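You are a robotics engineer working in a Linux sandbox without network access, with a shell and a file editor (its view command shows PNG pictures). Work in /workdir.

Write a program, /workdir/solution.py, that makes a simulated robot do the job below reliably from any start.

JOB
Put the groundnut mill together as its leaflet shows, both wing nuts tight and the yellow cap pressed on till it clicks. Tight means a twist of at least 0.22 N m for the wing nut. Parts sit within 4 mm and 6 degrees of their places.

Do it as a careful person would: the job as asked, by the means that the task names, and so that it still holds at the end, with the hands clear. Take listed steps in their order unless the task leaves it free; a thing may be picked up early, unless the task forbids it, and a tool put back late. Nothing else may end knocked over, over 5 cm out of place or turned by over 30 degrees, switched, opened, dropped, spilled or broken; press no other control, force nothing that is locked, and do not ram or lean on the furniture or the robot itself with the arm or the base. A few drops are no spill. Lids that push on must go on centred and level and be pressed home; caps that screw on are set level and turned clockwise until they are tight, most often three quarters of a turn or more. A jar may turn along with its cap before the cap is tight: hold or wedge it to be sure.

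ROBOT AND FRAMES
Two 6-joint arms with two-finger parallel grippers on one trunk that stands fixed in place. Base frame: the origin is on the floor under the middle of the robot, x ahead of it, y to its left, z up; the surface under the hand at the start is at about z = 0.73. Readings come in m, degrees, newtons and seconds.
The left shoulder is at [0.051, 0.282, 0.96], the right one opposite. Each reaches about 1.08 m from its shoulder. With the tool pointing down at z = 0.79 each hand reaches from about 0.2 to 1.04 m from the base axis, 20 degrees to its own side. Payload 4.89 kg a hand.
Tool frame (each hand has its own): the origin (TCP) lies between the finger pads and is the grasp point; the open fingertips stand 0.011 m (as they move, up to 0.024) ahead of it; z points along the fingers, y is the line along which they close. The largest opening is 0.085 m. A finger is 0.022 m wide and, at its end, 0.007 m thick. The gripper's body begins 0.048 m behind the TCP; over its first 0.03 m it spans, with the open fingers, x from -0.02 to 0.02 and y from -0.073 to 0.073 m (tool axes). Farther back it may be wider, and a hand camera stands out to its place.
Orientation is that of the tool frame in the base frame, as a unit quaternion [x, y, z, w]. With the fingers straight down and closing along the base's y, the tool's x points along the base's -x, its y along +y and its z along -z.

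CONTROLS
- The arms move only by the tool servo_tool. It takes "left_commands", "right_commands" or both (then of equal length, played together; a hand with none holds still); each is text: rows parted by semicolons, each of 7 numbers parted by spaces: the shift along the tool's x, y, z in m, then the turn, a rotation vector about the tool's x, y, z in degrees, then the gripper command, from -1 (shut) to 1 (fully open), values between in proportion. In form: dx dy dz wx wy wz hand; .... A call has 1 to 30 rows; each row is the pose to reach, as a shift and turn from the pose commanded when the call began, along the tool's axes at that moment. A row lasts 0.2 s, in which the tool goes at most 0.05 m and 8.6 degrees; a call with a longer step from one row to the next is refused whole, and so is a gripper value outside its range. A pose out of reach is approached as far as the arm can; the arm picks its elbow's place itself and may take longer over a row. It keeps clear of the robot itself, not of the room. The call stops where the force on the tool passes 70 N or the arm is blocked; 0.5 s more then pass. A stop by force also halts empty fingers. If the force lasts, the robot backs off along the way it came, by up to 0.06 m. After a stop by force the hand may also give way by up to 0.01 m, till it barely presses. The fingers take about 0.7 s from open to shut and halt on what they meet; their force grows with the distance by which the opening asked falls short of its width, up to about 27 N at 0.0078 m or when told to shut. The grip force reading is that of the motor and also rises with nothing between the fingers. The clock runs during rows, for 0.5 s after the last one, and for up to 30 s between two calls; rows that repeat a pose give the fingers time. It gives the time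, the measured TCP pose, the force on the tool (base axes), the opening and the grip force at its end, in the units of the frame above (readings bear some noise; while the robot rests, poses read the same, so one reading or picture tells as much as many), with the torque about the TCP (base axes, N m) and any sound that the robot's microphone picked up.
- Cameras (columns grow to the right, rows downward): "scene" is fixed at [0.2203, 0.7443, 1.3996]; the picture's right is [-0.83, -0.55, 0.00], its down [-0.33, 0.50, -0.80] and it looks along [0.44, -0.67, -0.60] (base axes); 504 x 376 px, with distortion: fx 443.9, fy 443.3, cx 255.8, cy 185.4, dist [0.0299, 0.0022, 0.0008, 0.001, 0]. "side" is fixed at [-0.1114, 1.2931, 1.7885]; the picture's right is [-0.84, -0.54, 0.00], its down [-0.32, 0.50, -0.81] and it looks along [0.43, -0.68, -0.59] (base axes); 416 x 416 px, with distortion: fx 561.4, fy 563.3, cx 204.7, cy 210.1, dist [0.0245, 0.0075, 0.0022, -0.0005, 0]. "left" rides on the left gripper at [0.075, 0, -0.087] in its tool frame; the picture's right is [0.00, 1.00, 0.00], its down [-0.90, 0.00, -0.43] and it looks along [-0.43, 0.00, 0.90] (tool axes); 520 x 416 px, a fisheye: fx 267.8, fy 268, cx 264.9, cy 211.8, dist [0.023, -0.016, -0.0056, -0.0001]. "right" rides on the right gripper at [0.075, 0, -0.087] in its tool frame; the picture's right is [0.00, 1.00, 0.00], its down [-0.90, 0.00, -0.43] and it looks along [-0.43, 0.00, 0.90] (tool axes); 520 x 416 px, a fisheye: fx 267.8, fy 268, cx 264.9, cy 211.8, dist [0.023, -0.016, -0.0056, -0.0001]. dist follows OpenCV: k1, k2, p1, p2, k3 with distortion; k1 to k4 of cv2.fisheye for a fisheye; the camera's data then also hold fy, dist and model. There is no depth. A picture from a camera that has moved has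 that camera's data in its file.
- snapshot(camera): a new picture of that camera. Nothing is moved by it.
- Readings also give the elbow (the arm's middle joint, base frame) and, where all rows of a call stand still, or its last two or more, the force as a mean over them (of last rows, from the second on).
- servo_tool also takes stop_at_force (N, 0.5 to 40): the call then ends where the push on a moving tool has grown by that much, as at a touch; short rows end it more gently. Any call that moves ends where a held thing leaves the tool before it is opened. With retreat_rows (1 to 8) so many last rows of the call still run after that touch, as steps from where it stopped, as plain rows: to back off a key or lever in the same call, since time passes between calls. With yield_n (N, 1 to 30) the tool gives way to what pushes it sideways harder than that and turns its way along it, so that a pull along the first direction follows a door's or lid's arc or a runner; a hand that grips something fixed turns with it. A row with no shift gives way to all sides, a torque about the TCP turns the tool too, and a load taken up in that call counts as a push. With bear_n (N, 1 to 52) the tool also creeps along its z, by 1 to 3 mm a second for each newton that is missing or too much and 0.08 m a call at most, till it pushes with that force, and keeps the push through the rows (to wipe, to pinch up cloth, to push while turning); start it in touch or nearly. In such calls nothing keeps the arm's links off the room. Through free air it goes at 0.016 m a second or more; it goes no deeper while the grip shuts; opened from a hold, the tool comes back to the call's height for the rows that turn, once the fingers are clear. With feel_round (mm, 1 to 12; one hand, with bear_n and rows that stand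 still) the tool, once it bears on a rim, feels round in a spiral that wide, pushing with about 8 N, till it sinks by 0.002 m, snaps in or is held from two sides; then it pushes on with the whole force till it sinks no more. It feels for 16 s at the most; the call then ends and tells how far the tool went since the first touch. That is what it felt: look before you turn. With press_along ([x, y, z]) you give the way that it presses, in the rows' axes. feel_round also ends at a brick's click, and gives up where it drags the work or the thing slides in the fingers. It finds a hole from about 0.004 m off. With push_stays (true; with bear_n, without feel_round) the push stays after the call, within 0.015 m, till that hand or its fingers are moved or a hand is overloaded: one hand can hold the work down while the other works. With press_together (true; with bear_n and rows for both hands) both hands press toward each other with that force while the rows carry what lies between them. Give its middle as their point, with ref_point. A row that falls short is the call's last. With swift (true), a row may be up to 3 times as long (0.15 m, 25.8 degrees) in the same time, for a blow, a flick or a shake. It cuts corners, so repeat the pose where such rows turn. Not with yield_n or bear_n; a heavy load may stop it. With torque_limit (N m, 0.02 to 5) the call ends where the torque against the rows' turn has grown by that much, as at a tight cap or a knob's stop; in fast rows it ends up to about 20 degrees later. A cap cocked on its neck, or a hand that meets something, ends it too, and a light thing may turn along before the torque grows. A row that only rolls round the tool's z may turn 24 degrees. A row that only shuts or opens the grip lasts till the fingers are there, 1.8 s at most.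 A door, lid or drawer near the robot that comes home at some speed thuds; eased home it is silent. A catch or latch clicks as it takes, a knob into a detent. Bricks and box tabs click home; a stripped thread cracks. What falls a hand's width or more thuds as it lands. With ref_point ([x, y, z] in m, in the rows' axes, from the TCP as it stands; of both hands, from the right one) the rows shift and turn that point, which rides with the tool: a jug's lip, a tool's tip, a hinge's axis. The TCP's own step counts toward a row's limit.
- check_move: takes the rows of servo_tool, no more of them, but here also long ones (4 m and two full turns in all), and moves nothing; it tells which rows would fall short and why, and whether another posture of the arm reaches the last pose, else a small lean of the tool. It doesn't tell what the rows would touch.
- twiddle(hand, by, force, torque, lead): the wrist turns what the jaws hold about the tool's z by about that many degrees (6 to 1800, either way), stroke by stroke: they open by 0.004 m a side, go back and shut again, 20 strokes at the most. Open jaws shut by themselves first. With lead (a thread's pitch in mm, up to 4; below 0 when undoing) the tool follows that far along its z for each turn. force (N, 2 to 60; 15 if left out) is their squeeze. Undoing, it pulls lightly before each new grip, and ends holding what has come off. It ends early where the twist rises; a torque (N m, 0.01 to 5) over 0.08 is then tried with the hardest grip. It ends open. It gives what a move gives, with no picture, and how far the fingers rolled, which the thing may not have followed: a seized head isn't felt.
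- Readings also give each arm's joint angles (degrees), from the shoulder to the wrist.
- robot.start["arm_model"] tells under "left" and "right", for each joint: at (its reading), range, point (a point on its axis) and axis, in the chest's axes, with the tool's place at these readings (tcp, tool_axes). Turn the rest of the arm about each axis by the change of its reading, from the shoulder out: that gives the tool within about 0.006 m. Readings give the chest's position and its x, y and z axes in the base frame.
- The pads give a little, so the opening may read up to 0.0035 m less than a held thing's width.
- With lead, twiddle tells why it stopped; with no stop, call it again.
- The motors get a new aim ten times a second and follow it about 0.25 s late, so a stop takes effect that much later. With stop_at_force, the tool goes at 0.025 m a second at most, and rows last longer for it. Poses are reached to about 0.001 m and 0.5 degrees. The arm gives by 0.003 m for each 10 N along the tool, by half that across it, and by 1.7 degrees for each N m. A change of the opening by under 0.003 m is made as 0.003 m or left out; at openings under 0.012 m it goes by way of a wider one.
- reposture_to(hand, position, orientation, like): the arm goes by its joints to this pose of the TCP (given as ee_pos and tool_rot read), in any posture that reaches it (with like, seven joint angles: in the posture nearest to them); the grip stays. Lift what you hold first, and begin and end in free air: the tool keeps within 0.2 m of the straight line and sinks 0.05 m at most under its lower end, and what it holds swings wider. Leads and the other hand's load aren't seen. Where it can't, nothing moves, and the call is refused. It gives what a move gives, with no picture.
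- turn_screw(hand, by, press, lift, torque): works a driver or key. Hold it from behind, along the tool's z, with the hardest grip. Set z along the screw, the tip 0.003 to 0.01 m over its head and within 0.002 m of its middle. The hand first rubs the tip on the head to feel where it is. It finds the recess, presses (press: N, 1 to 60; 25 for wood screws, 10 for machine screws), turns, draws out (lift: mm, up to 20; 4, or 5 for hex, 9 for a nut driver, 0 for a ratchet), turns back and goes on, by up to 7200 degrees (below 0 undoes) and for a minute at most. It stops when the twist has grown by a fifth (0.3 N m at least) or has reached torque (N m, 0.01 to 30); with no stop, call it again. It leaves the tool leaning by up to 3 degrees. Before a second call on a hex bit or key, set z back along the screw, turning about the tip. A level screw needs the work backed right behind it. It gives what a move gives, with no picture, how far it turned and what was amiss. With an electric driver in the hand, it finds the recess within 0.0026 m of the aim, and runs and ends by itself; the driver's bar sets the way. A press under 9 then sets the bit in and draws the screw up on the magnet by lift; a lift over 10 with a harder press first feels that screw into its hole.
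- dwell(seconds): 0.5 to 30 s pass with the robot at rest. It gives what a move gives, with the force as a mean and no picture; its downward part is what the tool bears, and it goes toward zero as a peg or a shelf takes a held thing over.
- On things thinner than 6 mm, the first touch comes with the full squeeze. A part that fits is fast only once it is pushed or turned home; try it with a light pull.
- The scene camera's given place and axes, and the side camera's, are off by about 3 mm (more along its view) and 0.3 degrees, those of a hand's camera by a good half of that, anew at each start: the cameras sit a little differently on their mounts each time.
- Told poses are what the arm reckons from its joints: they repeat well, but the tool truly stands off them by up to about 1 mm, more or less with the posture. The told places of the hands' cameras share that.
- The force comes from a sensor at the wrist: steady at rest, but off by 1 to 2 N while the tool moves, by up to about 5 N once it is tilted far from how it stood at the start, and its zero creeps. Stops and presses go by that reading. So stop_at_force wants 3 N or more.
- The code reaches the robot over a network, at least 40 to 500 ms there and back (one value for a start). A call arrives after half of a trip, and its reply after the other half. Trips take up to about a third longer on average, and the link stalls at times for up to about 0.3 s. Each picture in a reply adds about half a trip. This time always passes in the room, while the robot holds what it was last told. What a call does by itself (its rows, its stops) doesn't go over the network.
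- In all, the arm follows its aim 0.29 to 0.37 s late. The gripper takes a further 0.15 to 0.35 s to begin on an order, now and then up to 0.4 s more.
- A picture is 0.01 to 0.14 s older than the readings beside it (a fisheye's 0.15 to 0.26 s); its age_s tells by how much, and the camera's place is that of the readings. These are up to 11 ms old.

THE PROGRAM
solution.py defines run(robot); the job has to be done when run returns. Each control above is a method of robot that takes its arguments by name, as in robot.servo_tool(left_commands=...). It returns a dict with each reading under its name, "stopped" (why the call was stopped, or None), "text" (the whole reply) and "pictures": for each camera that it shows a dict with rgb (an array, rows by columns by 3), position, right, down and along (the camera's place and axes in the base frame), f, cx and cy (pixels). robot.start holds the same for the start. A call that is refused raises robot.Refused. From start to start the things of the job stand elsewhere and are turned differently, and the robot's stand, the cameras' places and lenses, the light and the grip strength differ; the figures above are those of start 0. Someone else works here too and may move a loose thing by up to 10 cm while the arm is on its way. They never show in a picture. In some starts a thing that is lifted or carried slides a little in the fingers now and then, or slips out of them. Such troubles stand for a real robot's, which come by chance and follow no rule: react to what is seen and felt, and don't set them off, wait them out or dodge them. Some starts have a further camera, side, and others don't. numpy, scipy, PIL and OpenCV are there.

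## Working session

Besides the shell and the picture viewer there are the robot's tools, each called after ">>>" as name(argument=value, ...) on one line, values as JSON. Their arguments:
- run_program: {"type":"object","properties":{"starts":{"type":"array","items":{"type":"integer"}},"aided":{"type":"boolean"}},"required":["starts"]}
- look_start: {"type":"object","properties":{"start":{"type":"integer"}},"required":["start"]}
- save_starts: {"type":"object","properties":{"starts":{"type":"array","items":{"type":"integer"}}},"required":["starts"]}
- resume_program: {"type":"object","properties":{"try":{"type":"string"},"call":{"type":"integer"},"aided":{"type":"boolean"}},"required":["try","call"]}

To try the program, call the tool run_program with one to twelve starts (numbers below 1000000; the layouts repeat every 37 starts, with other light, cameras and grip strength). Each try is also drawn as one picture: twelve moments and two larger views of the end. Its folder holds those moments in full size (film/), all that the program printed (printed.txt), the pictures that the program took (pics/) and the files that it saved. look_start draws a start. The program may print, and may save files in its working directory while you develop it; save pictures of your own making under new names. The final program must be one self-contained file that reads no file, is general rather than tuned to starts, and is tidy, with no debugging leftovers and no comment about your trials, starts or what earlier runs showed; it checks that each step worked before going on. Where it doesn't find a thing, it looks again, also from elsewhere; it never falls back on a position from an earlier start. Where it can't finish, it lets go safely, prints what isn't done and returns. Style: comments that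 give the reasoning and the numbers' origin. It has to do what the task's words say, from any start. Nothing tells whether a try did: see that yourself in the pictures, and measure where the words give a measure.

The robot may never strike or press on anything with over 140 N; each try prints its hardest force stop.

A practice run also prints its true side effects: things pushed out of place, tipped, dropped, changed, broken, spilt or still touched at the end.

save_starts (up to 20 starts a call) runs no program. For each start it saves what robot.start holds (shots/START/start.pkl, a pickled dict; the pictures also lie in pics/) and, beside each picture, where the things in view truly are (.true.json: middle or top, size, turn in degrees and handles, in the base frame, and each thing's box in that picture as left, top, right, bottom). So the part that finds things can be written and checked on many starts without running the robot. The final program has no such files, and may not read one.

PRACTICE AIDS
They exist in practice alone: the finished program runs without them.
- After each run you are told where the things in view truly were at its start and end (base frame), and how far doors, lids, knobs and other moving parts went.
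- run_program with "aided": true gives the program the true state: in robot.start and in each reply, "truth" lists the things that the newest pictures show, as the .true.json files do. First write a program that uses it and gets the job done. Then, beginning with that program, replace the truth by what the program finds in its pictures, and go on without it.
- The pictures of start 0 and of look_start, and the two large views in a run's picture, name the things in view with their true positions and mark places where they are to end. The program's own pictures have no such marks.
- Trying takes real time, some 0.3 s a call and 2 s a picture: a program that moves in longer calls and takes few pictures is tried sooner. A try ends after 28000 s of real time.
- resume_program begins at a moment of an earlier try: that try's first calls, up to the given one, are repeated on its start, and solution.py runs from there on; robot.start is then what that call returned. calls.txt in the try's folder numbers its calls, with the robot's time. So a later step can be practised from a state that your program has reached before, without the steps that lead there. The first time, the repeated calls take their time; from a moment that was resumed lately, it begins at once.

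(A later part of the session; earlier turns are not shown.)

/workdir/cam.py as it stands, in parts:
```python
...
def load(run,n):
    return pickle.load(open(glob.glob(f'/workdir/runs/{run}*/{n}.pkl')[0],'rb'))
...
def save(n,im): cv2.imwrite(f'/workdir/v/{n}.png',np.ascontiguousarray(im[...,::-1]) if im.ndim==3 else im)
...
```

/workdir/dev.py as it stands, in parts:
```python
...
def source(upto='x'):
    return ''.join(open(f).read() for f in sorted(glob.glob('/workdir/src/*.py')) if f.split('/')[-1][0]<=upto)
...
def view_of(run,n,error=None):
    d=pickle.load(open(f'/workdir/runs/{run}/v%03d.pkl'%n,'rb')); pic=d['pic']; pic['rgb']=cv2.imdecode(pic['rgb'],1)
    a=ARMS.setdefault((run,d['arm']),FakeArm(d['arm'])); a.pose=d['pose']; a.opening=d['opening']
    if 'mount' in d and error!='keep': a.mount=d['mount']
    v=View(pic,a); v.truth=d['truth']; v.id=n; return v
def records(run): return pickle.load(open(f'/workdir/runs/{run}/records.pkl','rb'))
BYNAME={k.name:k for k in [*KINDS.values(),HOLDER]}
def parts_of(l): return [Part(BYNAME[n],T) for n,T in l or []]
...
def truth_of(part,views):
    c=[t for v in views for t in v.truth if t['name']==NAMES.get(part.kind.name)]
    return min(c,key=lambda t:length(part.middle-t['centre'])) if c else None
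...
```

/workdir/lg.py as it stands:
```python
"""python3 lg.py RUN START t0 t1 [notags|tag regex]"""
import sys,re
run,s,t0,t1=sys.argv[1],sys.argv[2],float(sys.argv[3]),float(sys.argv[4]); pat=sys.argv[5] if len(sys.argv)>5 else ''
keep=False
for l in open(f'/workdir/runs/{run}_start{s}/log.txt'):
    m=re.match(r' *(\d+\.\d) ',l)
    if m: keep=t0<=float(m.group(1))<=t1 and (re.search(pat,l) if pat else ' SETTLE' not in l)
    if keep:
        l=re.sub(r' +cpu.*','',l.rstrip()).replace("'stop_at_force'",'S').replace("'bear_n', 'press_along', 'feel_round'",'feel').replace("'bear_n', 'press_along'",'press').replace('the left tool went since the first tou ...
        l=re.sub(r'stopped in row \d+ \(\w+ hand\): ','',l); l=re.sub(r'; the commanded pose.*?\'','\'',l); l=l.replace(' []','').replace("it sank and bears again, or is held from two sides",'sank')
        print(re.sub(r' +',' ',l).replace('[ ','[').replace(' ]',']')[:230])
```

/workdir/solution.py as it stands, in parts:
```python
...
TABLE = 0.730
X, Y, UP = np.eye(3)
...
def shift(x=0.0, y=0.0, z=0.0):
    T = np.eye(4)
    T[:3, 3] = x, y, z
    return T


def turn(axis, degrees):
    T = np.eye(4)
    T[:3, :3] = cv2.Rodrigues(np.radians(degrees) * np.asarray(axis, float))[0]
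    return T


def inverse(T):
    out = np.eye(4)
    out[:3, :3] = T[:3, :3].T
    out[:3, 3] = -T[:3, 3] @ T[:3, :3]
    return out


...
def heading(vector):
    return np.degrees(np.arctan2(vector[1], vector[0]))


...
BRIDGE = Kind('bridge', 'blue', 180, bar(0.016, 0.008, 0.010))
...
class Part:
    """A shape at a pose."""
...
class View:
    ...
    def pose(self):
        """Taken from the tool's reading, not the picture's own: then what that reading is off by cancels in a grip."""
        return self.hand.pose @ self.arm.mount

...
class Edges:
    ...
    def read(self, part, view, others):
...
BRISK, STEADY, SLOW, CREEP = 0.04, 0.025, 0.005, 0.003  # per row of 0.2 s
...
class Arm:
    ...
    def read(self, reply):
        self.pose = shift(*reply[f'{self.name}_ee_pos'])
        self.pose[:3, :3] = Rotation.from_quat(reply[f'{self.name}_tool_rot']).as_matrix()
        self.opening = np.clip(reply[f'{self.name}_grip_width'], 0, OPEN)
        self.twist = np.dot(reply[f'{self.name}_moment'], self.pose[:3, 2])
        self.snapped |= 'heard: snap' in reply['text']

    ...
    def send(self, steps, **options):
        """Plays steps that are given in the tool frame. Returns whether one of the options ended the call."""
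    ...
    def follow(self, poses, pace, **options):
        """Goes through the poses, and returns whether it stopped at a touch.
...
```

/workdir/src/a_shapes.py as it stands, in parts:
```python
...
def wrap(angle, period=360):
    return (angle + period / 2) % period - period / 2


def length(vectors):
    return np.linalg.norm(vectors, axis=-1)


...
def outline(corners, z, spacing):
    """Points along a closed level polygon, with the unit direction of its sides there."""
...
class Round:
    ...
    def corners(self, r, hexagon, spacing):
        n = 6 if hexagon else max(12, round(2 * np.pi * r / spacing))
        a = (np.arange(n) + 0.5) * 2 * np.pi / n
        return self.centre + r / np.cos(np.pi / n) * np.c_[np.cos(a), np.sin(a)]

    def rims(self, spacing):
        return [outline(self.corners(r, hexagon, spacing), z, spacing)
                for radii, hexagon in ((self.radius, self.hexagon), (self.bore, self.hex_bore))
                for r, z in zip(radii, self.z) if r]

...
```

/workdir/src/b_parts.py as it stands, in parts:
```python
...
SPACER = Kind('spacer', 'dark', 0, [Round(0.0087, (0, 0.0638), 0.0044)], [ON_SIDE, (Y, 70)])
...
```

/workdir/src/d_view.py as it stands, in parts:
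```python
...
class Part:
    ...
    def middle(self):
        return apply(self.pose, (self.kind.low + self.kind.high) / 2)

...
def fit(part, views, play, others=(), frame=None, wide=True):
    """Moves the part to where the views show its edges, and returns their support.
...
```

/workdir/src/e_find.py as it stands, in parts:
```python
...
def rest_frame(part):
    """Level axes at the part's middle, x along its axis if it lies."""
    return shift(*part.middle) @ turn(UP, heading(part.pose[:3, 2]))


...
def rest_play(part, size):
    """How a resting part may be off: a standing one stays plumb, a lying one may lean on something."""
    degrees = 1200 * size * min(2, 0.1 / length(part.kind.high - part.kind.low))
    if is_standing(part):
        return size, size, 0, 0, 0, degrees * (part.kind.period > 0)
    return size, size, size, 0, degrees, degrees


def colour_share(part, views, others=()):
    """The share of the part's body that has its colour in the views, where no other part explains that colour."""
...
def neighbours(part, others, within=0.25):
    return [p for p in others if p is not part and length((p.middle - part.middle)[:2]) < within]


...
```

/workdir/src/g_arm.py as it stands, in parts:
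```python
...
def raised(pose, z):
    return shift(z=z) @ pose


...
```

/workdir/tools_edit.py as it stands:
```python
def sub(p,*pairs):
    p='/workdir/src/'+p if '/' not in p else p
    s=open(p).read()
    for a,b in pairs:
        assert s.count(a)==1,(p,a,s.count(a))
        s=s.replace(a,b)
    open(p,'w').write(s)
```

View /workdir/v/w.png

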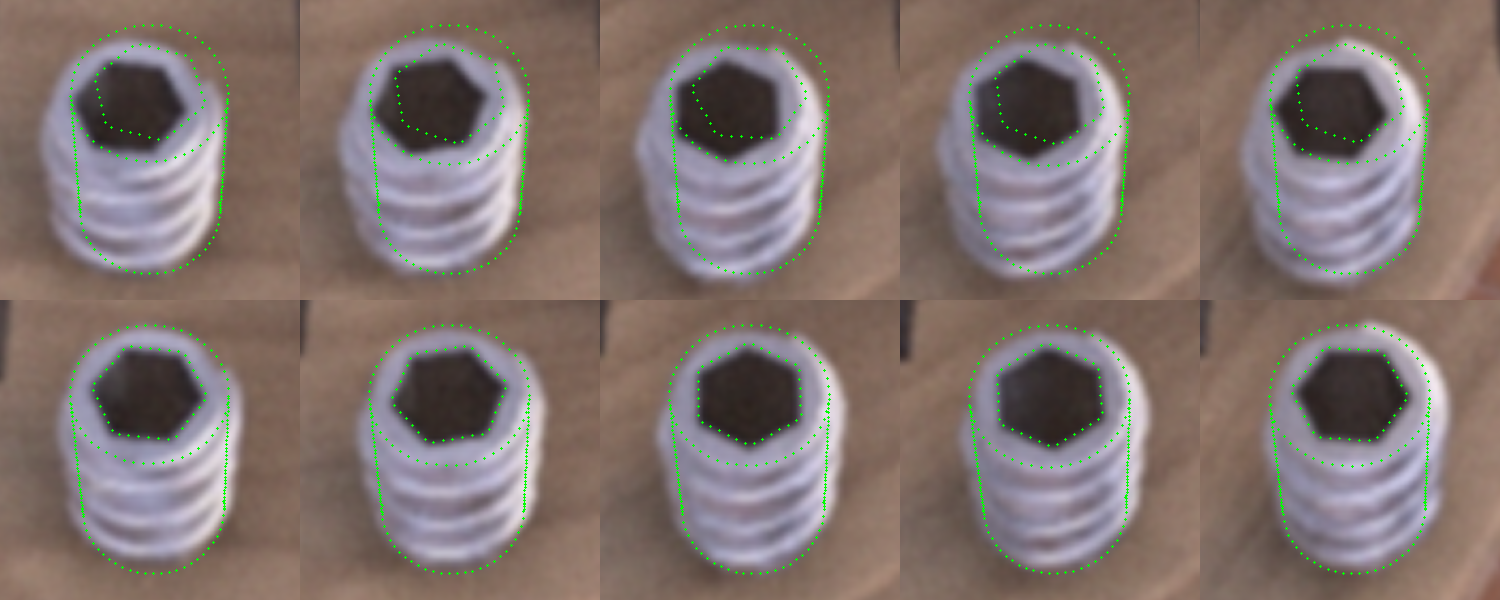

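```bash
cd /workdir; for d in runs/025_*; do echo $d $(stat -c %y $d/log.txt | cut -c12-19) $(grep -o 'cpu [0-9]*' $d/log.txt | tail -1) $(tail -1 $d/log.txt | cut -c1-8); done; stat -c %y runs/024_start39/log.txt runs/025_start0/solution.py; du -sh runs; df -h /workdir | tail -1; head -12 runs/025_start3/calls.txt | cut -c1-200; cat summ.py
```

```text
runs/025_start0 20:05:10 cpu 48 1780.4 E
runs/025_start1 20:11:47 cpu 161 3996.7 E
runs/025_start15 19:52:09 cpu 43 1094.7 E
runs/025_start16 20:14:38 cpu 282 4651.1 E
runs/025_start20 20:06:40 cpu 188 3731.0 E
runs/025_start25 19:53:55 cpu 60 1634.5 E
runs/025_start3 19:54:26 cpu 46 1455.4 E
runs/025_start36 19:58:43 cpu 55 1944.2 E
runs/025_start4 19:57:55 cpu 87 1730.1 E
runs/025_start6 19:56:22 cpu 51 1581.5 E
runs/025_start7 20:12:15 cpu 413 3828.8 E
runs/025_start8 20:13:56 cpu 350 4144.8 E
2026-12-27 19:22:07.316404085 +0000
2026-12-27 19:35:57.759249756 +0000
2.6G	runs
/dev/vda        252G  4.2G   77G   6% /
1 1.5 s servo_tool
2 5.9 s servo_tool
3 8.3 s servo_tool
4 9.6 s servo_tool
5 9.8 s snapshot
6 11.2 s servo_tool
7 11.3 s snapshot
8 13.8 s servo_tool
9 13.9 s snapshot
10 15.5 s servo_tool
11 15.6 s snapshot
12 19.2 s servo_tool
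"""python3 summ.py RUN [v]: one short report for each start of a run"""
import sys,glob,re
for d in sorted(glob.glob(f'/workdir/runs/{sys.argv[1]}_*'),key=lambda d:int(d.split('start')[-1])):
    try: L=open(d+'/log.txt').read().split('\n')
    except OSError: print(d,'no log'); continue
    ev=[]; feel=0; cur=''
    for l in L:
        w=l.split()
        if len(w)<2: continue
        if w[1]=='.':
            if 'feel_round' in l: feel+=1
            if 'heard: thud' in l: ev.append(f'thud@{w[0][:-2]}({cur})')
            continue
        if w[1]=='PLAN': cur=w[2]
        if w[1]=='RETRY': ev.append('\n    %s R: %s;'%(w[0][:-2],re.sub(r' +cpu.*','',l.split(' why ')[1])[:90]))
        if w[1]=='TIGHT': ev.append('nut(%s)'%re.sub(r' +cpu.*','',l.split('TIGHT')[1]).strip().replace('turned ','').replace('zero ',''))
        if 'Error' in l: ev.append('\n    '+l[:200])
    t=[l.split()[0] for l in L if l.split()[1:2]==['END']]
    print(d.split('start')[-1],'t',t,'feel',feel,open(d+'/printed.txt').read().strip().split('\n')[-1][:110],' '.join(ev))
```

```bash
cd /workdir; python3 lg.py 025 3 880 1700 'PLAN|RETRY|HOVER|SEATED|LOAD|LOWERED|TIGHT|PRESSED' | cut -c1-170 | head -40;  python3 lg.py 025 15 902 932 | cut -c1-200
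```

```text
1059.1 TIGHT turned 2161.2474 zero -0.4096
1069.7 SEATED wing nut [0.7643 0.1166 0.9042] sup 0.49 moved [-0.4 -1.2 -9.1] rot [0. 0. 43.9] ERR [0.3 -0.4 -1.8] yaw -0.1 tilt 0/0.0 colour 0.524 [115, 116]
1069.7 PLAN wing nut [0.6065 0.0937 0.7388] left cost 0.0/0.1 tilt 0->0 roll -90->-92 rise 0.000 goal [0.6 0.125 0.73]
1082.2 HOVER wing nut [0.6068 0.0945 0.7388] sup 0.33 moved [0.4 0.8 0.] rot [0. 0. 4.] ERR [-0.2 0.5 -0.2] yaw 2.6 tilt 0/0.0 [117]
1082.2 PLAN wing nut [0.6068 0.0945 0.7388] left cost 0.0/0.1 tilt 0->0 roll -86->-88 rise 0.000 goal [0.6 0.125 0.73]
1084.2 HOVER wing nut [0.6069 0.0943 0.7388] sup 0.34 moved [0.1 -0.1 0.] rot [0. 0. -1.3] ERR [-0.1 0.3 -0.2] yaw 1.3 tilt 0/0.0 [118]
1105.4 PLAN wing nut [0.6 0.125 0.7388] left cost 0.0/0.0 tilt 0->0 roll 2->-0 rise 0.000 goal [0.7718 0.2535 0.9045]
1110.9 HOVER wing nut [0.6005 0.1243 0.7388] sup 0.40 moved [0.5 -0.7 0.] rot [0. 0. -1.1] ERR [0.5 0.3 -0.2] yaw -0.5 tilt 0/0.0 [120]
1128.5 LOAD wing nut [0.7711 0.2537 0.9346] sup 0.48 moved [0.3 -0.2 -0.1] rot [-0. 0.7 0.1] ERR [0.1 -0.3 0.6] yaw -0.3 tilt 0/0.8 why 0.48/0.48 [122]
1135.3 LOWERED foot 0.1748 through 0.1775
1147.5 SEATED wing nut [0.7721 0.253 0.9131] sup 0.49 moved [1. -0.4 -0.1] rot [0. 0. -0.1] ERR [0.1 0. 0.1] yaw -0.9 tilt 0/0.0 colour 0.6078 [123, 124]
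1325.4 TIGHT turned 2168.9835 zero -0.3603
1336.0 SEATED wing nut [0.772 0.2534 0.9048] sup 0.52 moved [0.7 0.2 -8.5] rot [0. 0. 60.6] ERR [0. 0.4 -1.2] yaw -0.4 tilt 0/0.0 colour 0.4798 [125, 126]
1336.0 PLAN crank [0.6355 0.0404 0.759] left cost 0.0/0.2 tilt 0->0 roll -76->8 rise 0.000 goal [0.7677 0.1846 0.924]
1348.0 HOVER crank [0.6355 0.0411 0.759] sup 0.43 moved [0.1 0.7 0.] rot [0. 0. 0.7] ERR [0.5 0.1 0.] yaw -1.0 tilt 0/0.0 [127]
1364.0 LOAD crank [0.7675 0.1429 0.9902] sup 0.42 moved [0.3 0. -0.1] rot [-0.1 -0.6 0.1] ERR [-1.5 0.9 0.2] yaw -1.0 tilt 0/0.9 why 0.42/0.43 [129]
1370.9 LOWERED foot 0.1954 through 0.197
1383.8 SEATED crank [0.7648 0.1429 0.9554] sup 0.35 moved [-3.1 -0.8 2.4] rot [0. 0. -3.7] ERR [-0.2 1.9 3.4] yaw -0.9 tilt 3/0.0 colour 0.9505 [130, 131]
1383.8 PLAN cap [0.6028 -0.0608 0.739] left cost 0.0/0.0 tilt 0->0 roll 61->68 rise 0.000 goal [0.768 0.1852 0.946]
1393.9 HOVER cap [0.6033 -0.061 0.739] sup 0.53 moved [0.5 -0.2 0.] rot [0. 0. 0.] [132]
1414.3 LOAD cap [0.769 0.1867 0.9662] sup 0.50 moved [-2.3 -0. 4.1] rot [0.9 0.3 0.] why 0.46/0.50 [134]
1422.8 LOWERED foot 0.2123 through 0.219
1433.3 SEATED cap [0.7673 0.1839 0.9521] sup 0.68 moved [-0.8 -0.9 -2.9] rot [0. 0. 0.] colour 0.9064 [135, 136]
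1444.3 PRESSED clicked True top 0.2316
 902.8 . 421 l 3 [0.7652 0.1247 0.9857] roll 102.6 tilt 0.4 w 0.0316 F [-0.3, -0.3, -1.1] tw 0.01
 902.8 LOAD bridge [0.7646 0.1242 0.9669] sup 0.38 moved [0.3 0.8 -0.4] rot [1.3 -3.2 -0.3] ERR [-0.4 -0.8 -0.1] yaw 0.4 tilt 0/3.5 why 0.32/0.38 [115]
 902.8 TARGET base [0.7653 0.124 0.8235] sup 0.33 moved [0. -0.5 0.] rot [0. 0. 0.3] ERR [0.3 -1. 0.5] yaw -0.1 tilt 0/0.0 [115]
 905.1 . 423 l 6 [0.7662 0.1258 0.9851] roll 100.7 tilt 3.3 w 0.0316 F [0.2, -0.4, -1.1] tw 0.02
 908.4 . 424 l 13 [0.7664 0.1259 0.9526] roll 100.7 tilt 3.3 w 0.0316 F [-0.1, -0.1, -1.0] tw 0.01 [S]
 910.1 . 425 l 5 [0.766 0.1263 0.9456] roll 100.6 tilt 3.7 w 0.0316 F [0.1, -0.2, -1.2] tw 0.01 [S]
 911.9 . 426 l 16 [0.7657 0.1259 0.9343] roll 100.6 tilt 3.8 w 0.0316 F [-0.6, -1.8, -2.3] tw 0.03 [S] ['F']
 911.9 LOWERED foot 0.1796 through 0.158
 918.8 . 427 l 3 [0.7656 0.125 0.9286] roll 101.5 tilt 3.7 w 0.0316 F [-0.9, -0.1, 1.4] tw 0.03 [feel] ['went: [-0.0002, -0.0004, -0.0018]', 'sank']
 919.9 . 428 l 10 [0.7656 0.125 0.9286] roll 101.5 tilt 3.7 w 0.0316 F [0.2, -0.7, 0.9] tw 0.02 [S] ['F']
 919.9 LOWERED foot 0.1739 through 0.158
 925.7 . 429 l 3 [0.765 0.1252 0.9284] roll 101.1 tilt 3.3 w 0.0316 F [2.0, -1.0, -1.7] tw -0.04 [feel] ['went: [-0.0006, 0.0, -0.0001]', 'sank']
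 926.8 . 430 l 10 [0.7651 0.1253 0.9283] roll 101.0 tilt 3.3 w 0.0316 F [0.9, -0.5, -1.7] tw 0.02 [S] ['F']
 927.7 . 431 l 1 [0.7652 0.1251 0.9289] roll 101.0 tilt 3.2 w 0.0316 F [1.1, -0.7, -6.6] tw 0.00
 929.0 . 432 l 3 [0.7649 0.125 0.9295] roll 101.5 tilt 3.1 w 0.0316 F [-1.3, -0.3, -7.2] tw 0.15
 930.3 . 433 l 10 [0.7649 0.1251 0.9283] roll 101.3 tilt 3.3 w 0.0316 F [0.3, -0.6, -2.3] tw 0.05 [S] ['F']
 930.3 LOWERED foot 0.1736 through 0.158
```

```bash
cd /workdir; t=$(grep "LOAD bridge" runs/025_start3/log.txt | head -1 | awk '{print $1}'); python3 lg.py 025 3 $(python3 -c "print($t-1, $t+22)") | cut -c1-170; for s in 8 36 25; do grep -n -B3 -E "left the tool|heard: thud" runs/025_start$s/log.txt | cut -c1-200 | head -14; done; grep -E "^(36[0-9]|37[0-9]) " runs/025_start3/calls.txt | tr '\n' ';'
```

```text
 813.9 . 389 l 3 [0.7684 0.1846 0.9867] roll 95.6 tilt 0.5 w 0.0316 F [-1.1, 0.2, -1.3] tw 0.04
 813.9 LOAD bridge [0.7673 0.1845 0.9678] sup 0.41 moved [0.4 0.9 -1.] rot [1.2 -5. -0.8] ERR [-0.7 -0.5 0.8] yaw 0.0 tilt 0/5.5 why 0.33/0.41 [107]
 813.9 TARGET base [0.7686 0.185 0.8235] sup 0.42 moved [0.6 0.1 0.] rot [0. 0. -0.4] ERR [0.6 0. 0.5] yaw -0.1 tilt 0/0.0 [107]
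 816.1 . 391 l 6 [0.7697 0.1865 0.9849] roll 92.9 tilt 5.5 w 0.0316 F [-0.2, 0.3, -0.6] tw 0.03
 818.1 . 392 l 6 [0.7696 0.1868 0.9859] roll 92.8 tilt 5.5 w 0.0316 F [-1.5, -0.2, -0.7] tw 0.03
 821.6 . 393 l 14 [0.7696 0.1871 0.9526] roll 92.9 tilt 5.2 w 0.0316 F [-0.4, 0.0, -0.3] tw 0.02 [S]
 823.4 . 394 l 5 [0.7693 0.1869 0.946] roll 92.8 tilt 5.4 w 0.0316 F [-1.1, -0.3, -0.5] tw 0.05 [S]
 826.4 . 395 l 16 [0.769 0.1866 0.918] roll 92.8 tilt 5.5 w 0.0316 F [-1.4, -0.1, -0.7] tw -0.00 [S] ['F']
 826.4 LOWERED foot 0.1632 through 0.158
 828.3 . 396 l 7 [0.7689 0.1865 0.9109] roll 93.0 tilt 5.3 w 0.0316 F [-0.9, -0.2, 1.2] tw -0.02 [S] ['F']
 828.3 LOWERED foot 0.1561 through 0.158
 830.4 . 397 l 4 [0.7688 0.1865 0.9108] roll 93.0 tilt 5.3 w 0.0445 F [-0.5, -0.1, 0.9] tw 0.00
 831.8 . 398 l 3 [0.7689 0.1864 0.9354] roll 93.0 tilt 5.3 w 0.0445 F [-0.4, 0.2, 0.7] tw 0.07
 833.6 . 399 l 5 [0.7692 0.1863 0.9982] roll 92.9 tilt 5.4 w 0.0848 F [-0.7, 0.0, 1.0] tw 0.07
 835.5 . 400 l 6 [0.7678 0.1852 0.9972] roll 85.1 tilt 0.2 w 0.0848 F [0.0, 0.1, 0.2] tw 0.03
1050-1577.6    . 875 l 9 [0.7049 0.0791 0.7482] roll 77.9 tilt 0.2 w 0.0850 F [0.6, 0.3, 0.3] tw 0.02 ['stop_at_force'] 
1051-1579.5    . 876 l 4 [0.7048 0.0791 0.7483] roll 77.9 tilt 0.2 w 0.0720 F [0.7, -0.1, -0.2] tw 0.02 [] 
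1052-1579.5 GRIPPED plate [0.7052 0.0797 0.736 ] sup 0.41 moved [ 0.2  0.2 -0.4] rot [0.2 0.7 0.2]  [141] cpu 136
1053:1581.0    . 878 l 4 [0.7053 0.0793 0.7761] roll 77.9 tilt 0.1 w 0.0605 F [0.4, 0.7, -0.6] tw 0.04 [] ['stopped in row 4 (left hand): the held thing left the tool; the commanded pose is now the me
--
2368-3715.4    . 1989 l 10 [0.7048 0.0795 0.7478] roll 73.6 tilt 0.3 w 0.0850 F [0.5, 1.1, -0.2] tw 0.02 ['stop_at_force'] 
2369-3718.1    . 1990 l 4 [0.7047 0.0796 0.7479] roll 73.6 tilt 0.3 w 0.0720 F [-0.3, 1.2, 1.3] tw 0.02 [] 
2370-3718.1 GRIPPED plate [0.7042 0.079  0.736 ] sup 0.39 moved [ 0.6  0.2 -0.1] rot [ 0.   0.5 -0.1]  [312] cpu 315
2371:3719.8    . 1992 l 4 [0.7049 0.0793 0.7756] roll 73.6 tilt 0.3 w 0.0616 F [0.6, 1.4, -0.8] tw -0.01 [] ['stopped in row 4 (left hand): the held thing left the tool; the commanded pose is now the 
367- 747.7    . 291 l 4 [0.6254 0.2391 0.8017] roll -102.6 tilt 44.9 w 0.0041 F [-0.1, -3.7, -0.9] tw -0.04 [] 
368- 747.7 GRIPPED hopper [0.667  0.2256 0.76  ] sup 0.60 moved [-0.7 -0.6  1. ] rot [ 1.1 -0.5  0. ] ERR [-1.   0.6 -2. ] tilt 3/0.0 [74] cpu 26
369- 750.3    . 293 l 4 [0.6255 0.2392 0.8139] roll -102.6 tilt 44.9 w 0.0041 F [-0.2, -2.8, -1.9] tw -0.01 [] 
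370: 753.6    . 294 l 26 [0.6179 0.0918 0.8493] roll -91.6 tilt 44.9 w 0.0000 F [-0.2, -3.3, -1.1] tw -0.04 [] ['stopped in row 12 (left hand): the held thing left the tool; the commanded pose is now 
181- 355.8    . 152 l 13 [0.8173 0.0644 0.9503] roll -53.7 tilt 0.6 w 0.0579 F [-0.9, -1.1, -2.8] tw -0.00 ['stop_at_force'] 
182- 360.0    . 153 l 16 [0.8165 0.064  0.9088] roll -53.7 tilt 0.6 w 0.0579 F [-0.3, -0.9, -2.6] tw -0.01 ['stop_at_force'] 
183- 360.0 LOWERED  foot 0.1566 through 0.1594  cpu 19
184: 362.1    . 154 l 4 [0.8165 0.064  0.9088] roll -53.8 tilt 0.2 w 0.0704 F [-0.8, -0.7, -0.3] tw 0.01 [] ['heard: thud']
360 749.9 s servo_tool;361 751.8 s servo_tool;362 754.6 s servo_tool;363 756.7 s servo_tool;364 756.9 s snapshot;365 758.5 s servo_tool;366 764.3 s servo_tool;367 765.6 s servo_tool;368 765.8 s snapshot;369 767.9 s servo_tool;370 769.8 s servo_tool;371 776.5 s servo_tool;372 778.8 s servo_tool;373 780.9 s servo_tool;374 782.3 s servo_tool;375 784.3 s servo_tool;376 787.0 s servo_tool;377 787.2 s snapshot;378 790.2 s servo_tool;379 790.3 s snapshot;
```

```bash
cd /workdir; python3 lg.py 025 8 1560 1582 | cut -c1-170; grep -c "PLAN plate" runs/025_start8/log.txt; grep -A8 "PLAN plate" runs/025_start8/log.txt | grep -E "PLAN|w 0.07" | cut -c1-150 | head; python3 - <<'EOF'
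from dev import *
ims=[]
for n in (140,141,142,311,312):
    v=view_of('025_start8',n); ims.append(v.rgb.clip(0,255).astype(np.uint8)[::-1,::-1])
save('w',np.vstack([np.hstack(ims[:3]),np.hstack(ims[3:]+[ims[0]*0])]))
EOF
```

```text
1560.8 . 866 l 14 [0.705 0.0796 0.7481] roll 77.8 tilt 0.2 w 0.0720 F [0.1, 0.4, -3.0] tw 0.03 [S] ['F']
1562.6 . 867 l 4 [0.7051 0.0796 0.748] roll 77.8 tilt 0.1 w 0.0850 F [0.0, 0.9, 0.7] tw 0.03
1563.9 . 868 l 3 [0.7053 0.0797 0.773] roll 77.8 tilt 0.1 w 0.0850 F [0.0, -0.1, 0.4] tw 0.06
1563.9 PLAN plate [0.705 0.08 0.736] left cost 0.8/8.1 tilt 0->0 roll 78->78 rise 0.000 goal [0.705 0.08 0.73]
1567.3 . 869 l 4 [0.7051 0.0796 0.7829] roll 77.8 tilt 0.1 w 0.0850 F [0.4, 0.1, -0.2] tw 0.06
1568.9 . 870 l 4 [0.7048 0.0804 0.783] roll 77.4 tilt 0.3 w 0.0850 F [0.4, 0.4, -0.1] tw 0.04
1568.9 HOVER plate [0.7053 0.0797 0.736] sup 0.46 moved [0.3 -0.3 0.] rot [0. 0. 0.1] [140]
1571.0 . 872 l 6 [0.705 0.0794 0.7833] roll 77.9 tilt 0.2 w 0.0850 F [0.4, 0.3, 0.1] tw 0.03
1573.0 . 873 l 6 [0.7061 0.0799 0.7831] roll 77.8 tilt 0.1 w 0.0850 F [0.2, 1.0, 0.7] tw 0.01
1575.0 . 874 l 6 [0.7049 0.0794 0.7825] roll 77.9 tilt 0.1 w 0.0850 F [0.2, 0.6, -0.3] tw 0.01
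1577.6 . 875 l 9 [0.7049 0.0791 0.7482] roll 77.9 tilt 0.2 w 0.0850 F [0.6, 0.3, 0.3] tw 0.02 [S]
1579.5 . 876 l 4 [0.7048 0.0791 0.7483] roll 77.9 tilt 0.2 w 0.0720 F [0.7, -0.1, -0.2] tw 0.02
1579.5 GRIPPED plate [0.7052 0.0797 0.736] sup 0.41 moved [0.2 0.2 -0.4] rot [0.2 0.7 0.2] [141]
1581.0 . 878 l 4 [0.7053 0.0793 0.7761] roll 77.9 tilt 0.1 w 0.0605 F [0.4, 0.7, -0.6] tw 0.04 ['the held thing left the tool']
1581.0 RETRY why the plate slipped out of the fingers
143
 254.1 PLAN plate [0.7342 0.1251 0.736 ] left cost 0.0/7.4 tilt 0->0 roll 74->78 rise 0.000 goal [0.705 0.08  0.73 ]  cpu 23
 257.6    . 127 l 4 [0.8452 0.3192 0.8175] roll 49.6 tilt 44.8 w 0.0835 F [-0.5, -0.1, 0.4] tw 0.07 [] 
 284.7 PLAN plate [0.705 0.08  0.736] left cost 0.8/8.1 tilt 0->0 roll 78->78 rise 0.000 goal [0.705 0.08  0.73 ]  cpu 25
 311.3 PLAN plate [0.705 0.08  0.736] left cost 0.8/8.1 tilt 0->0 roll 78->78 rise 0.000 goal [0.705 0.08  0.73 ]  cpu 27
 337.9 PLAN plate [0.705 0.08  0.736] left cost 0.8/8.1 tilt 0->0 roll 78->78 rise 0.000 goal [0.705 0.08  0.73 ]  cpu 29
 341.4    . 173 l 4 [0.7046 0.08   0.7828] roll 77.1 tilt 0.2 w 0.0850 F [-0.3, 0.1, 0.2] tw 0.07 [] 
 343.0    . 174 l 4 [0.7046 0.08   0.7828] roll 77.7 tilt 0.1 w 0.0850 F [-0.5, 0.1, -0.1] tw 0.07 [] 
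 364.4 PLAN plate [0.705 0.08  0.736] left cost 0.8/8.1 tilt 0->0 roll 78->78 rise 0.000 goal [0.705 0.08  0.73 ]  cpu 31
 367.8    . 188 l 4 [0.7051 0.08   0.7828] roll 77.7 tilt 0.3 w 0.0850 F [0.4, 0.5, -0.5] tw 0.07 [] 
 369.4    . 189 l 4 [0.7051 0.08   0.7827] roll 77.7 tilt 0.3 w 0.0850 F [-0.1, 0.0, -0.8] tw 0.07 [] 
```

```bash
cd /workdir; cat > exp7.py <<'EOF'
from dev import *
R=records('025_start3')
g=[r for r in R if r['tag']=='gripped' and r['part'][0]=='bridge'][0]
v=view_of('025_start3',g['views'][0]); held=inverse(v.hand.pose)@g['part'][1]
l=[r for r in R if r['tag']=='load' and r['part'][0]=='bridge'][0]
base=l['mill'][0][1]
code=source('h')+f'''
def note_call(arm,steps,options,reply): arm.reply=reply
def note(*a,**k): pass
def run(robot):
    np.set_printoptions(precision=2,suppress=True,linewidth=200)
    arm=Arm.__new__(Arm); arm.robot,arm.name,arm.side=robot,'left',1; arm.shoulder=np.array([0.06,0.42,0.96]); arm.asked=0.0; arm.snapped=False
    arm.read(robot.start); arm.load=Part(BRIDGE,np.array({held.tolist()})); base=np.array({base.tolist()})
    now=arm.pose@arm.load.pose
    goal=min((base@turn(UP,a) for a in (0,180)),key=lambda T:-T[:3,0]@now[:3,0])
    at=lambda z,x=0,y=0,yaw=0: goal@shift(x,y,z)@turn(UP,yaw)@inverse(arm.load.pose)
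    arm.follow([at(0.2305)],STEADY); arm.follow([at(0.198)],CREEP,stop_at_force=4)
    for x,y,yaw in [(0,0,0),(0,0,0.6),(0,0,-0.6),(0,0,1.2),(0,0,-1.2),(0,0,1.8),(0,0,-1.8),(0,0,2.6),(0,0,-2.6),(1,0,0),(-1,0,0),(2,0,0),(-2,0,0),(0,1,0),(0,-1,0),(0,2,0),(0,-2,0)]:
        arm.follow([at(0.197,x/1000,y/1000,yaw),at(0.197,x/1000,y/1000,yaw),at(0.190,x/1000,y/1000,yaw)],SLOW)
        f0,m0=np.array(arm.reply['left_force']),np.array(arm.reply['left_moment'])
        out=''
        p=inverse(goal)@arm.pose@arm.load.pose
        for k in range(8):
            arm.send([shift(z=0.0015)]*3)
            f,m=(np.array(arm.reply['left_force'])-f0)@goal[:3,:3],(np.array(arm.reply['left_moment'])-m0)@goal[:3,:3]
            z=(arm.pose@arm.load.pose)[2,3]-TABLE
            if k>0: out+=' | %.1f F %.0f %.0f %.1f M %.2f %.2f'%(z*1000,*f,m[1],m[2])
            if abs(m[1])>0.09 or f[2]>4: break
        print((x,y,yaw),'at %.1f %.1f %.2f'%(p[0,3]*1000,p[1,3]*1000,heading(p[:3,0])),out)
        arm.send([shift(z=-0.0015*(k+1))]*3)
'''
open('solution.py','w').write(code)
EOF
python3 exp7.py
```

```text
(no output)
```

>>> resume_program(try="025_start3", call=389)

```text
start 3: the program ran to its end; ended at 990 s after 119 calls; force stops 0; side effects: gm bridge is still touched; picture: runs/026_start3/film.png
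truly, at the start (base frame, m): mill base middle [0.768, 0.185, 0.823], turned -93.0 degrees; paste pan middle [0.842, 0.38, 0.747], turned -62.0 degrees; spindle bush middle [0.891, 0.146, 0.748], turned -41.0 degrees; mill spindle middle [0.804, -0.037, 0.843], turned -88.0 degrees; grinding burr middle [0.552, 0.414, 0.737], turned -126.0 degrees; feed worm middle [0.53, -0.002, 0.75], turned 28.0 degrees; post spacer middle [0.619, 0.247, 0.762], turned 33.0 degrees; post spacer middle [0.653, 0.194, 0.762], turned -8.0 degrees; post spacer middle [0.911, 0.027, 0.762], turned 127.0 degrees; post spacer middle [0.844, -0.035, 0.774], turned -111.0 degrees; grinding plate middle [0.62, 0.245, 0.736], turned -89.0 degrees; mill hopper middle [0.666, 0.434, 0.76], turned 170.0 degrees; mill bridge middle [0.55, 0.175, 0.736], turned -90.0 degrees; mill crank middle [0.635, 0.041, 0.759], turned 174.0 degrees; wing nut middle [0.607, 0.094, 0.739], turned -17.0 degrees; wing nut middle [0.688, -0.082, 0.739], turned -32.0 degrees
truly, at the end (base frame, m): mill base middle [0.768, 0.185, 0.823], turned -93.0 degrees; paste pan middle [0.768, 0.185, 0.761], turned -81.0 degrees; spindle bush middle [0.768, 0.185, 0.767], turned -45.0 degrees; mill spindle middle [0.768, 0.185, 0.852], turned -94.0 degrees; grinding burr middle [0.768, 0.185, 0.799], turned -153.0 degrees; feed worm middle [0.768, 0.185, 0.826], turned 27.0 degrees; post spacer middle [0.764, 0.117, 0.776], turned 16.0 degrees; post spacer middle [0.772, 0.253, 0.776], turned -5.0 degrees; post spacer middle [0.772, 0.253, 0.853], turned 138.0 degrees; post spacer middle [0.764, 0.117, 0.853], turned -100.0 degrees; grinding plate middle [0.769, 0.185, 0.814], turned -93.0 degrees; mill hopper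 middle [0.768, 0.186, 0.841], turned 137.0 degrees; mill bridge middle [0.769, 0.186, 0.926], turned -93.0 degrees; mill crank middle [0.635, 0.041, 0.759], turned 174.0 degrees; wing nut middle [0.607, 0.094, 0.739], turned -17.0 degrees; wing nut middle [0.688, -0.082, 0.739], turned -32.0 degrees
0 -0.6 M 0.02 -0.01 | 181.1 F 0 -0 -0.3 M 0.03 -0.02 | 179.5 F 0 0 -0.2 M 0.06 -0.02 | 178.0 F 0 -0 -0.2 M 0.04 -0.01
(0, 0, 0.6) at -0.0 -0.3 0.47  | 187.1 F 0 0 -0.2 M 0.00 0.00 | 185.6 F 0 0 0.1 M 0.03 -0.01 | 184.4 F -0 1 1.7 M 0.11 -0.05
(0, 0, -0.6) at -0.1 0.0 -0.51  | 187.4 F -0 -1 -0.1 M -0.06 -0.01 | 185.6 F 0 -1 -0.2 M 0.04 0.00 | 183.9 F -0 -0 -0.4 M -0.03 -0.01 | 182.4 F 0 -1 0.0 M 0.01 -0.01 | 181.1 F 1 -1 -0.2 M 0.05 -0.02 | 179.4 F 1 -0 0.0 M 0.10 0.00
(0, 0, 1.2) at -0.1 0.3 1.11  | 186.4 F 1 -1 1.6 M -0.02 -0.05 | 186.1 F 0 -0 4.3 M -0.01 -0.14
(0, 0, -1.2) at -0.3 0.1 -0.91  | 186.6 F 1 1 0.1 M 0.11 0.02
(0, 0, 1.8) at -0.3 0.4 1.60  | 187.7 F 1 0 0.5 M 0.06 0.01 | 186.7 F 1 0 2.6 M 0.06 -0.03 | 186.4 F 1 -0 5.6 M 0.10 -0.19
(0, 0, -1.8) at 0.0 0.1 -1.48  | 187.0 F -0 0 0.4 M -0.01 -0.01 | 185.4 F -0 -0 0.6 M -0.02 0.03 | 184.3 F 0 -0 2.1 M -0.01 0.26 | 183.4 F 0 -0 2.5 M -0.04 0.16 | 181.5 F -0 -0 2.2 M -0.08 0.14 | 180.5 F -1 0 2.3 M -0.11 0.14
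(0, 0, 2.6) at -0.0 -0.1 2.57  | 187.9 F 1 0 0.2 M 0.01 -0.01 | 187.1 F 1 1 3.2 M -0.00 0.00 | 187.0 F 1 1 5.5 M -0.02 -0.01
(0, 0, -2.6) at 0.2 0.1 -2.53  | 186.3 F -0 1 0.1 M -0.02 0.00 | 185.9 F -0 1 1.2 M -0.06 0.07 | 186.1 F -0 0 4.1 M -0.00 0.14
(1, 0, 0) at 0.5 0.1 -0.02  | 187.1 F 1 1 -0.1 M 0.14 0.01
(-1, 0, 0) at -0.6 -0.1 -0.02  | 186.8 F -0 0 0.8 M 0.01 0.00 | 185.3 F 0 1 1.1 M 0.05 -0.05 | 185.1 F 1 1 4.3 M 0.04 -0.12
(2, 0, 0) at 1.8 -0.4 -0.02  | 186.3 F -0 -0 0.6 M -0.06 0.00 | 186.0 F -3 -1 1.8 M -0.07 -0.05 | 185.8 F -3 -0 5.3 M -0.08 -0.08
(-2, 0, 0) at -2.0 -0.2 -0.02  | 187.0 F 1 1 1.0 M 0.12 0.00
(0, 1, 0) at 0.2 1.0 -0.02  | 187.4 F 0 -0 -0.2 M 0.01 0.00 | 185.6 F -0 -0 -0.2 M 0.01 -0.01 | 184.6 F 0 -2 1.6 M -0.05 -0.15 | 183.2 F -0 -1 0.8 M -0.05 -0.06 | 181.8 F 0 -2 1.1 M -0.07 -0.15 | 180.6 F 0 -0 1.5 M -0.05 -0.06 | 179.2 F 0 -2 1.6 M -0.05 -0.08
(0, -1, 0) at -0.1 -0.8 -0.02  | 187.5 F 1 -1 0.0 M -0.03 0.01 | 186.2 F 2 -1 0.0 M -0.02 0.00 | 183.7 F 1 -0 -1.8 M -0.11 -0.02
(0, 2, 0) at -0.1 1.7 -0.02  | 187.0 F 0 1 0.1 M 0.08 0.00 | 185.7 F 1 0 0.5 M 0.02 -0.02 | 184.7 F 0 -2 1.8 M -0.09 -0.05 | 182.4 F 1 0 1.3 M 0.06 -0.04 | 181.9 F 1 -1 2.4 M -0.04 -0.06 | 180.6 F 1 -2 2.7 M -0.04 -0.07 | 178.8 F 1 -1 3.0 M 0.02 -0.02
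(0, -2, 0) at -0.1 -1.2 -0.02  | 186.9 F 0 -0 0.9 M -0.01 0.02 | 185.6 F 0 2 1.2 M 0.06 -0.08 | 184.2 F 1 1 0.9 M 0.09 -0.03 | 183.4 F -0 3 1.7 M 0.03 -0.01 | 181.0 F -0 1 0.6 M -0.04 -0.01 | 180.2 F -1 2 1.1 M -0.05 -0.03 | 178.3 F 0 3 1.6 M 0.00 0.00
```

```bash
cd /workdir; python3 - <<'EOF'
from tools_edit import sub
sub('a_shapes.py',("""        return [outline(self.corners(r, hexagon, spacing), z, spacing)
                for radii, hexagon in ((self.radius, self.hexagon), (self.bore, self.hex_bore))
                for r, z in zip(radii, self.z) if r]""","""        \"\"\"A hexagonal bore gets three times the points: it alone tells how its part is turned.\"\"\"
        circles = (self.radius, self.hexagon, spacing), (self.bore, self.hex_bore, spacing / (3 if self.hex_bore else 1))
        return [outline(self.corners(r, hexagon, step), z, step) for radii, hexagon, step in circles for r, z in zip(radii, self.z) if r]"""))
EOF
cat > t_h.py <<'EOF'
from dev import *
import collections
S=collections.defaultdict(list)
for d in sorted(glob.glob('runs/025_*')):
    run=d[5:]; R=records(run); seen=collections.Counter()
    found=None
    for r in R:
        if r['tag']=='hover' and r['part'][0] in sys.argv[1:] and seen[r['part'][0]]<3:
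            seen[r['part'][0]]+=1
            v=view_of(run,r['views'][0]); k=BYNAME[r['part'][0]]; p=Part(k,r['before']); t=truth_of(p,[v])
            if t is None or length(p.middle-t['centre'])>0.01 or t['tilt']>5: continue
            allp=parts_of(r['mill']+r['loose']); others=[q for q in neighbours(p,allp,0.2) if length(q.middle-p.middle)>0.008]
            play=(0.002,0.002,0,0,0,rest_play(p,0.002)[5])
            tries=[Part(k,p.pose@turn(UP,a)) for a in ((0,20,-20) if k.period==60 else (0,))]
            s,q=max(((fit(q,[v],play,others,rest_frame(p)),q) for q in tries),key=lambda f:f[0])
            S[k.name].append([s,*(1000*(q.middle-t['centre']))[:2],wrap(heading(q.pose[:3,0])-t['yaw'],k.period) if k.period else 0])
for k,a in S.items():
    a=np.array(a); print(k,len(a),'sup min %.2f med %.2f'%(a[:,0].min(),np.median(a[:,0])),'err',np.sort(length(a[:,1:3]))[::-1][:6].round(1),'yaw',np.sort(abs(a[:,3]))[::-1][:8].round(1))
EOF
python3 t_h.py worm burr spindle crank 'wing nut' bush pan hopper plate bridge spacer
```

```text
bush 10 sup min 0.41 med 0.48 err [1.3 1.1 0.8 0.7 0.5 0.4] yaw [0. 0. 0. 0. 0. 0. 0. 0.]
pan 8 sup min 0.48 med 0.60 err [1.6 0.9 0.7 0.7 0.6 0.6] yaw [0. 0. 0. 0. 0. 0. 0. 0.]
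spindle 14 sup min 0.24 med 0.35 err [1.2 1.  1.  0.9 0.9 0.9] yaw [17.2  9.9  8.6  7.5  7.4  6.2  5.7  5.3]
burr 12 sup min 0.40 med 0.54 err [1.3 1.2 0.9 0.5 0.5 0.4] yaw [2.9 2.3 2.  1.8 1.8 1.6 1.5 1.5]
worm 19 sup min 0.50 med 0.65 err [1.4 1.  0.9 0.9 0.8 0.7] yaw [2.1 1.6 1.4 0.9 0.9 0.7 0.6 0.6]
spacer 28 sup min 0.39 med 0.62 err [1.3 1.3 1.3 1.2 1.1 1.1] yaw [0. 0. 0. 0. 0. 0. 0. 0.]
plate 11 sup min 0.47 med 0.56 err [1.2 0.7 0.7 0.6 0.6 0.5] yaw [0.5 0.4 0.4 0.2 0.2 0.2 0.2 0.2]
hopper 10 sup min 0.38 med 0.67 err [1.4 0.9 0.7 0.7 0.6 0.4] yaw [0. 0. 0. 0. 0. 0. 0. 0.]
bridge 7 sup min 0.65 med 0.68 err [0.9 0.9 0.4 0.4 0.2 0.2] yaw [0.4 0.2 0.2 0.1 0.1 0.1 0.1]
wing nut 20 sup min 0.32 med 0.42 err [1.1 1.1 1.1 1.  0.9 0.8] yaw [2.6 2.2 1.9 1.6 1.2 0.9 0.8 0.8]
crank 3 sup min 0.41 med 0.48 err [1.3 0.7 0.5] yaw [0.7 0.6 0.4]
```

```bash
cd /workdir; cat > t_s.py <<'EOF'
from dev import *
import collections
S=collections.defaultdict(list)
for d in sorted(glob.glob('runs/%s_*'%sys.argv[1])):
    run=d[5:]; R=records(run); prev=last=None; n=0
    for r in R:
        if r['tag']=='retry' and 'bridge' in r['extra']['why']: break
        if r['tag']=='mill' and len(r['views'])==2: prev,last=last,r
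        if r['tag']=='seated' and prev is not None and len(r['mill'])>n:
            n=len(r['mill'])
            k=BYNAME[r['part'][0]]; mill=parts_of(r['mill'])[:-1]
            row=[]
            for ids in (r['views'],prev['views']):
                V=[view_of(run,i) for i in ids]
                p=Part(k,r['before']); s=fit(p,V,(0.0007,0.0007,0.0015,0,0,6*(k.period>0)),mill,p.pose)
                row+=[s,(p.pose-r['before'])[2,3]*1000,colour_share(p,V)]
                if ids is r['views']:
                    t=truth_of(p,V); ez=(p.middle[2]-t['centre'][2])*1000 if t else np.nan
                    hi=[]
                    for z in (0.008,0.016,0.024,0.034):
                        q=Part(k,raised(r['before'],z)); hi.append(fit(q,V,(0.0007,0.0007,0.0015,0,0,6*(k.period>0)),mill,q.pose)*(q.pose[2,3]-r['before'][2,3]>0.004))
            S[k.name+(' up' if k is SPACER and p.pose[2,3]>0.8 else '')].append(row+[ez,row[0]-max(hi)])
for k,a in S.items():
    a=np.array(a); print('%-10s'%k,len(a),'present sup %.2f..%.2f dz %.1f..%.1f col %.2f..%.2f'%(a[:,0].min(),a[:,0].max(),a[:,1].min(),a[:,1].max(),a[:,2].min(),a[:,2].max()),
      '| absent sup %.2f..%.2f col %.2f..%.2f'%(a[:,3].min(),a[:,3].max(),a[:,5].min(),a[:,5].max()),'| ez %.1f..%.1f'%(np.nanmin(a[:,6]),np.nanmax(a[:,6])),'lead over higher %.2f..%.2f'%(a[:,7].min(),a[:,7].max()))
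EOF
python3 t_s.py 025 2>&1 | grep -v Warn
```

```text
  '| absent sup %.2f..%.2f col %.2f..%.2f'%(a[:,3].min(),a[:,3].max(),a[:,5].min(),a[:,5].max()),'| ez %.1f..%.1f'%(np.nanmin(a[:,6]),np.nanmax(a[:,6])),'lead over higher %.2f..%.2f'%(a[:,7].min(),a[:,7].max()))
bush       8 present sup 0.49..0.65 dz -4.7..-1.3 col 0.82..0.90 | absent sup 0.20..0.29 col 0.00..0.00 | ez -5.0..-1.6 lead over higher 0.13..0.37
pan        8 present sup 0.57..0.71 dz -2.4..0.6 col 0.67..0.76 | absent sup 0.04..0.08 col 0.00..0.01 | ez -2.5..0.4 lead over higher 0.10..0.23
spindle    8 present sup 0.39..0.48 dz -2.2..-0.3 col 0.41..0.50 | absent sup 0.05..0.16 col 0.00..0.06 | ez -2.8..-0.9 lead over higher 0.06..0.18
burr       8 present sup 0.25..0.45 dz -3.1..-1.2 col 0.92..0.95 | absent sup 0.17..0.31 col 0.57..0.79 | ez -2.6..-0.7 lead over higher 0.05..0.22
worm       8 present sup 0.39..0.68 dz -4.4..2.3 col 0.76..0.83 | absent sup 0.03..0.10 col 0.16..0.47 | ez -4.1..2.6 lead over higher 0.06..0.25
spacer     16 present sup 0.42..0.63 dz -3.3..0.0 col 0.46..0.87 | absent sup 0.04..0.29 col 0.00..0.26 | ez -3.4..-0.1 lead over higher -0.01..0.07
plate      8 present sup 0.44..0.59 dz -3.3..-0.5 col 0.73..0.88 | absent sup 0.14..0.21 col 0.12..0.15 | ez -3.4..-0.6 lead over higher 0.10..0.18
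hopper     8 present sup 0.63..0.82 dz -1.8..0.1 col 0.73..0.88 | absent sup 0.11..0.18 col 0.07..0.16 | ez -1.9..0.0 lead over higher 0.29..0.33
spacer up  15 present sup 0.41..0.68 dz -2.2..0.1 col 0.53..0.78 | absent sup 0.09..0.27 col 0.01..0.12 | ez -3.3..-1.0 lead over higher 0.03..0.11
bridge     3 present sup 0.57..0.69 dz -0.5..0.3 col 0.61..0.62 | absent sup 0.18..0.21 col 0.00..0.00 | ez -0.7..0.2 lead over higher 0.15..0.20
wing nut   5 present sup 0.45..0.56 dz -2.6..-0.5 col 0.56..0.60 | absent sup 0.15..0.24 col 0.00..0.01 | ez -2.4..-0.3 lead over higher 0.14..0.18
crank      2 present sup 0.34..0.40 dz 0.5..2.0 col 0.92..0.94 | absent sup 0.20..0.27 col 0.40..0.41 | ez 1.5..3.0 lead over higher 0.07..0.16
cap        2 present sup 0.56..0.71 dz -2.3..-2.3 col 0.95..0.96 | absent sup 0.12..0.16 col 0.00..0.00 | ez nan..nan lead over higher 0.42..0.47
```

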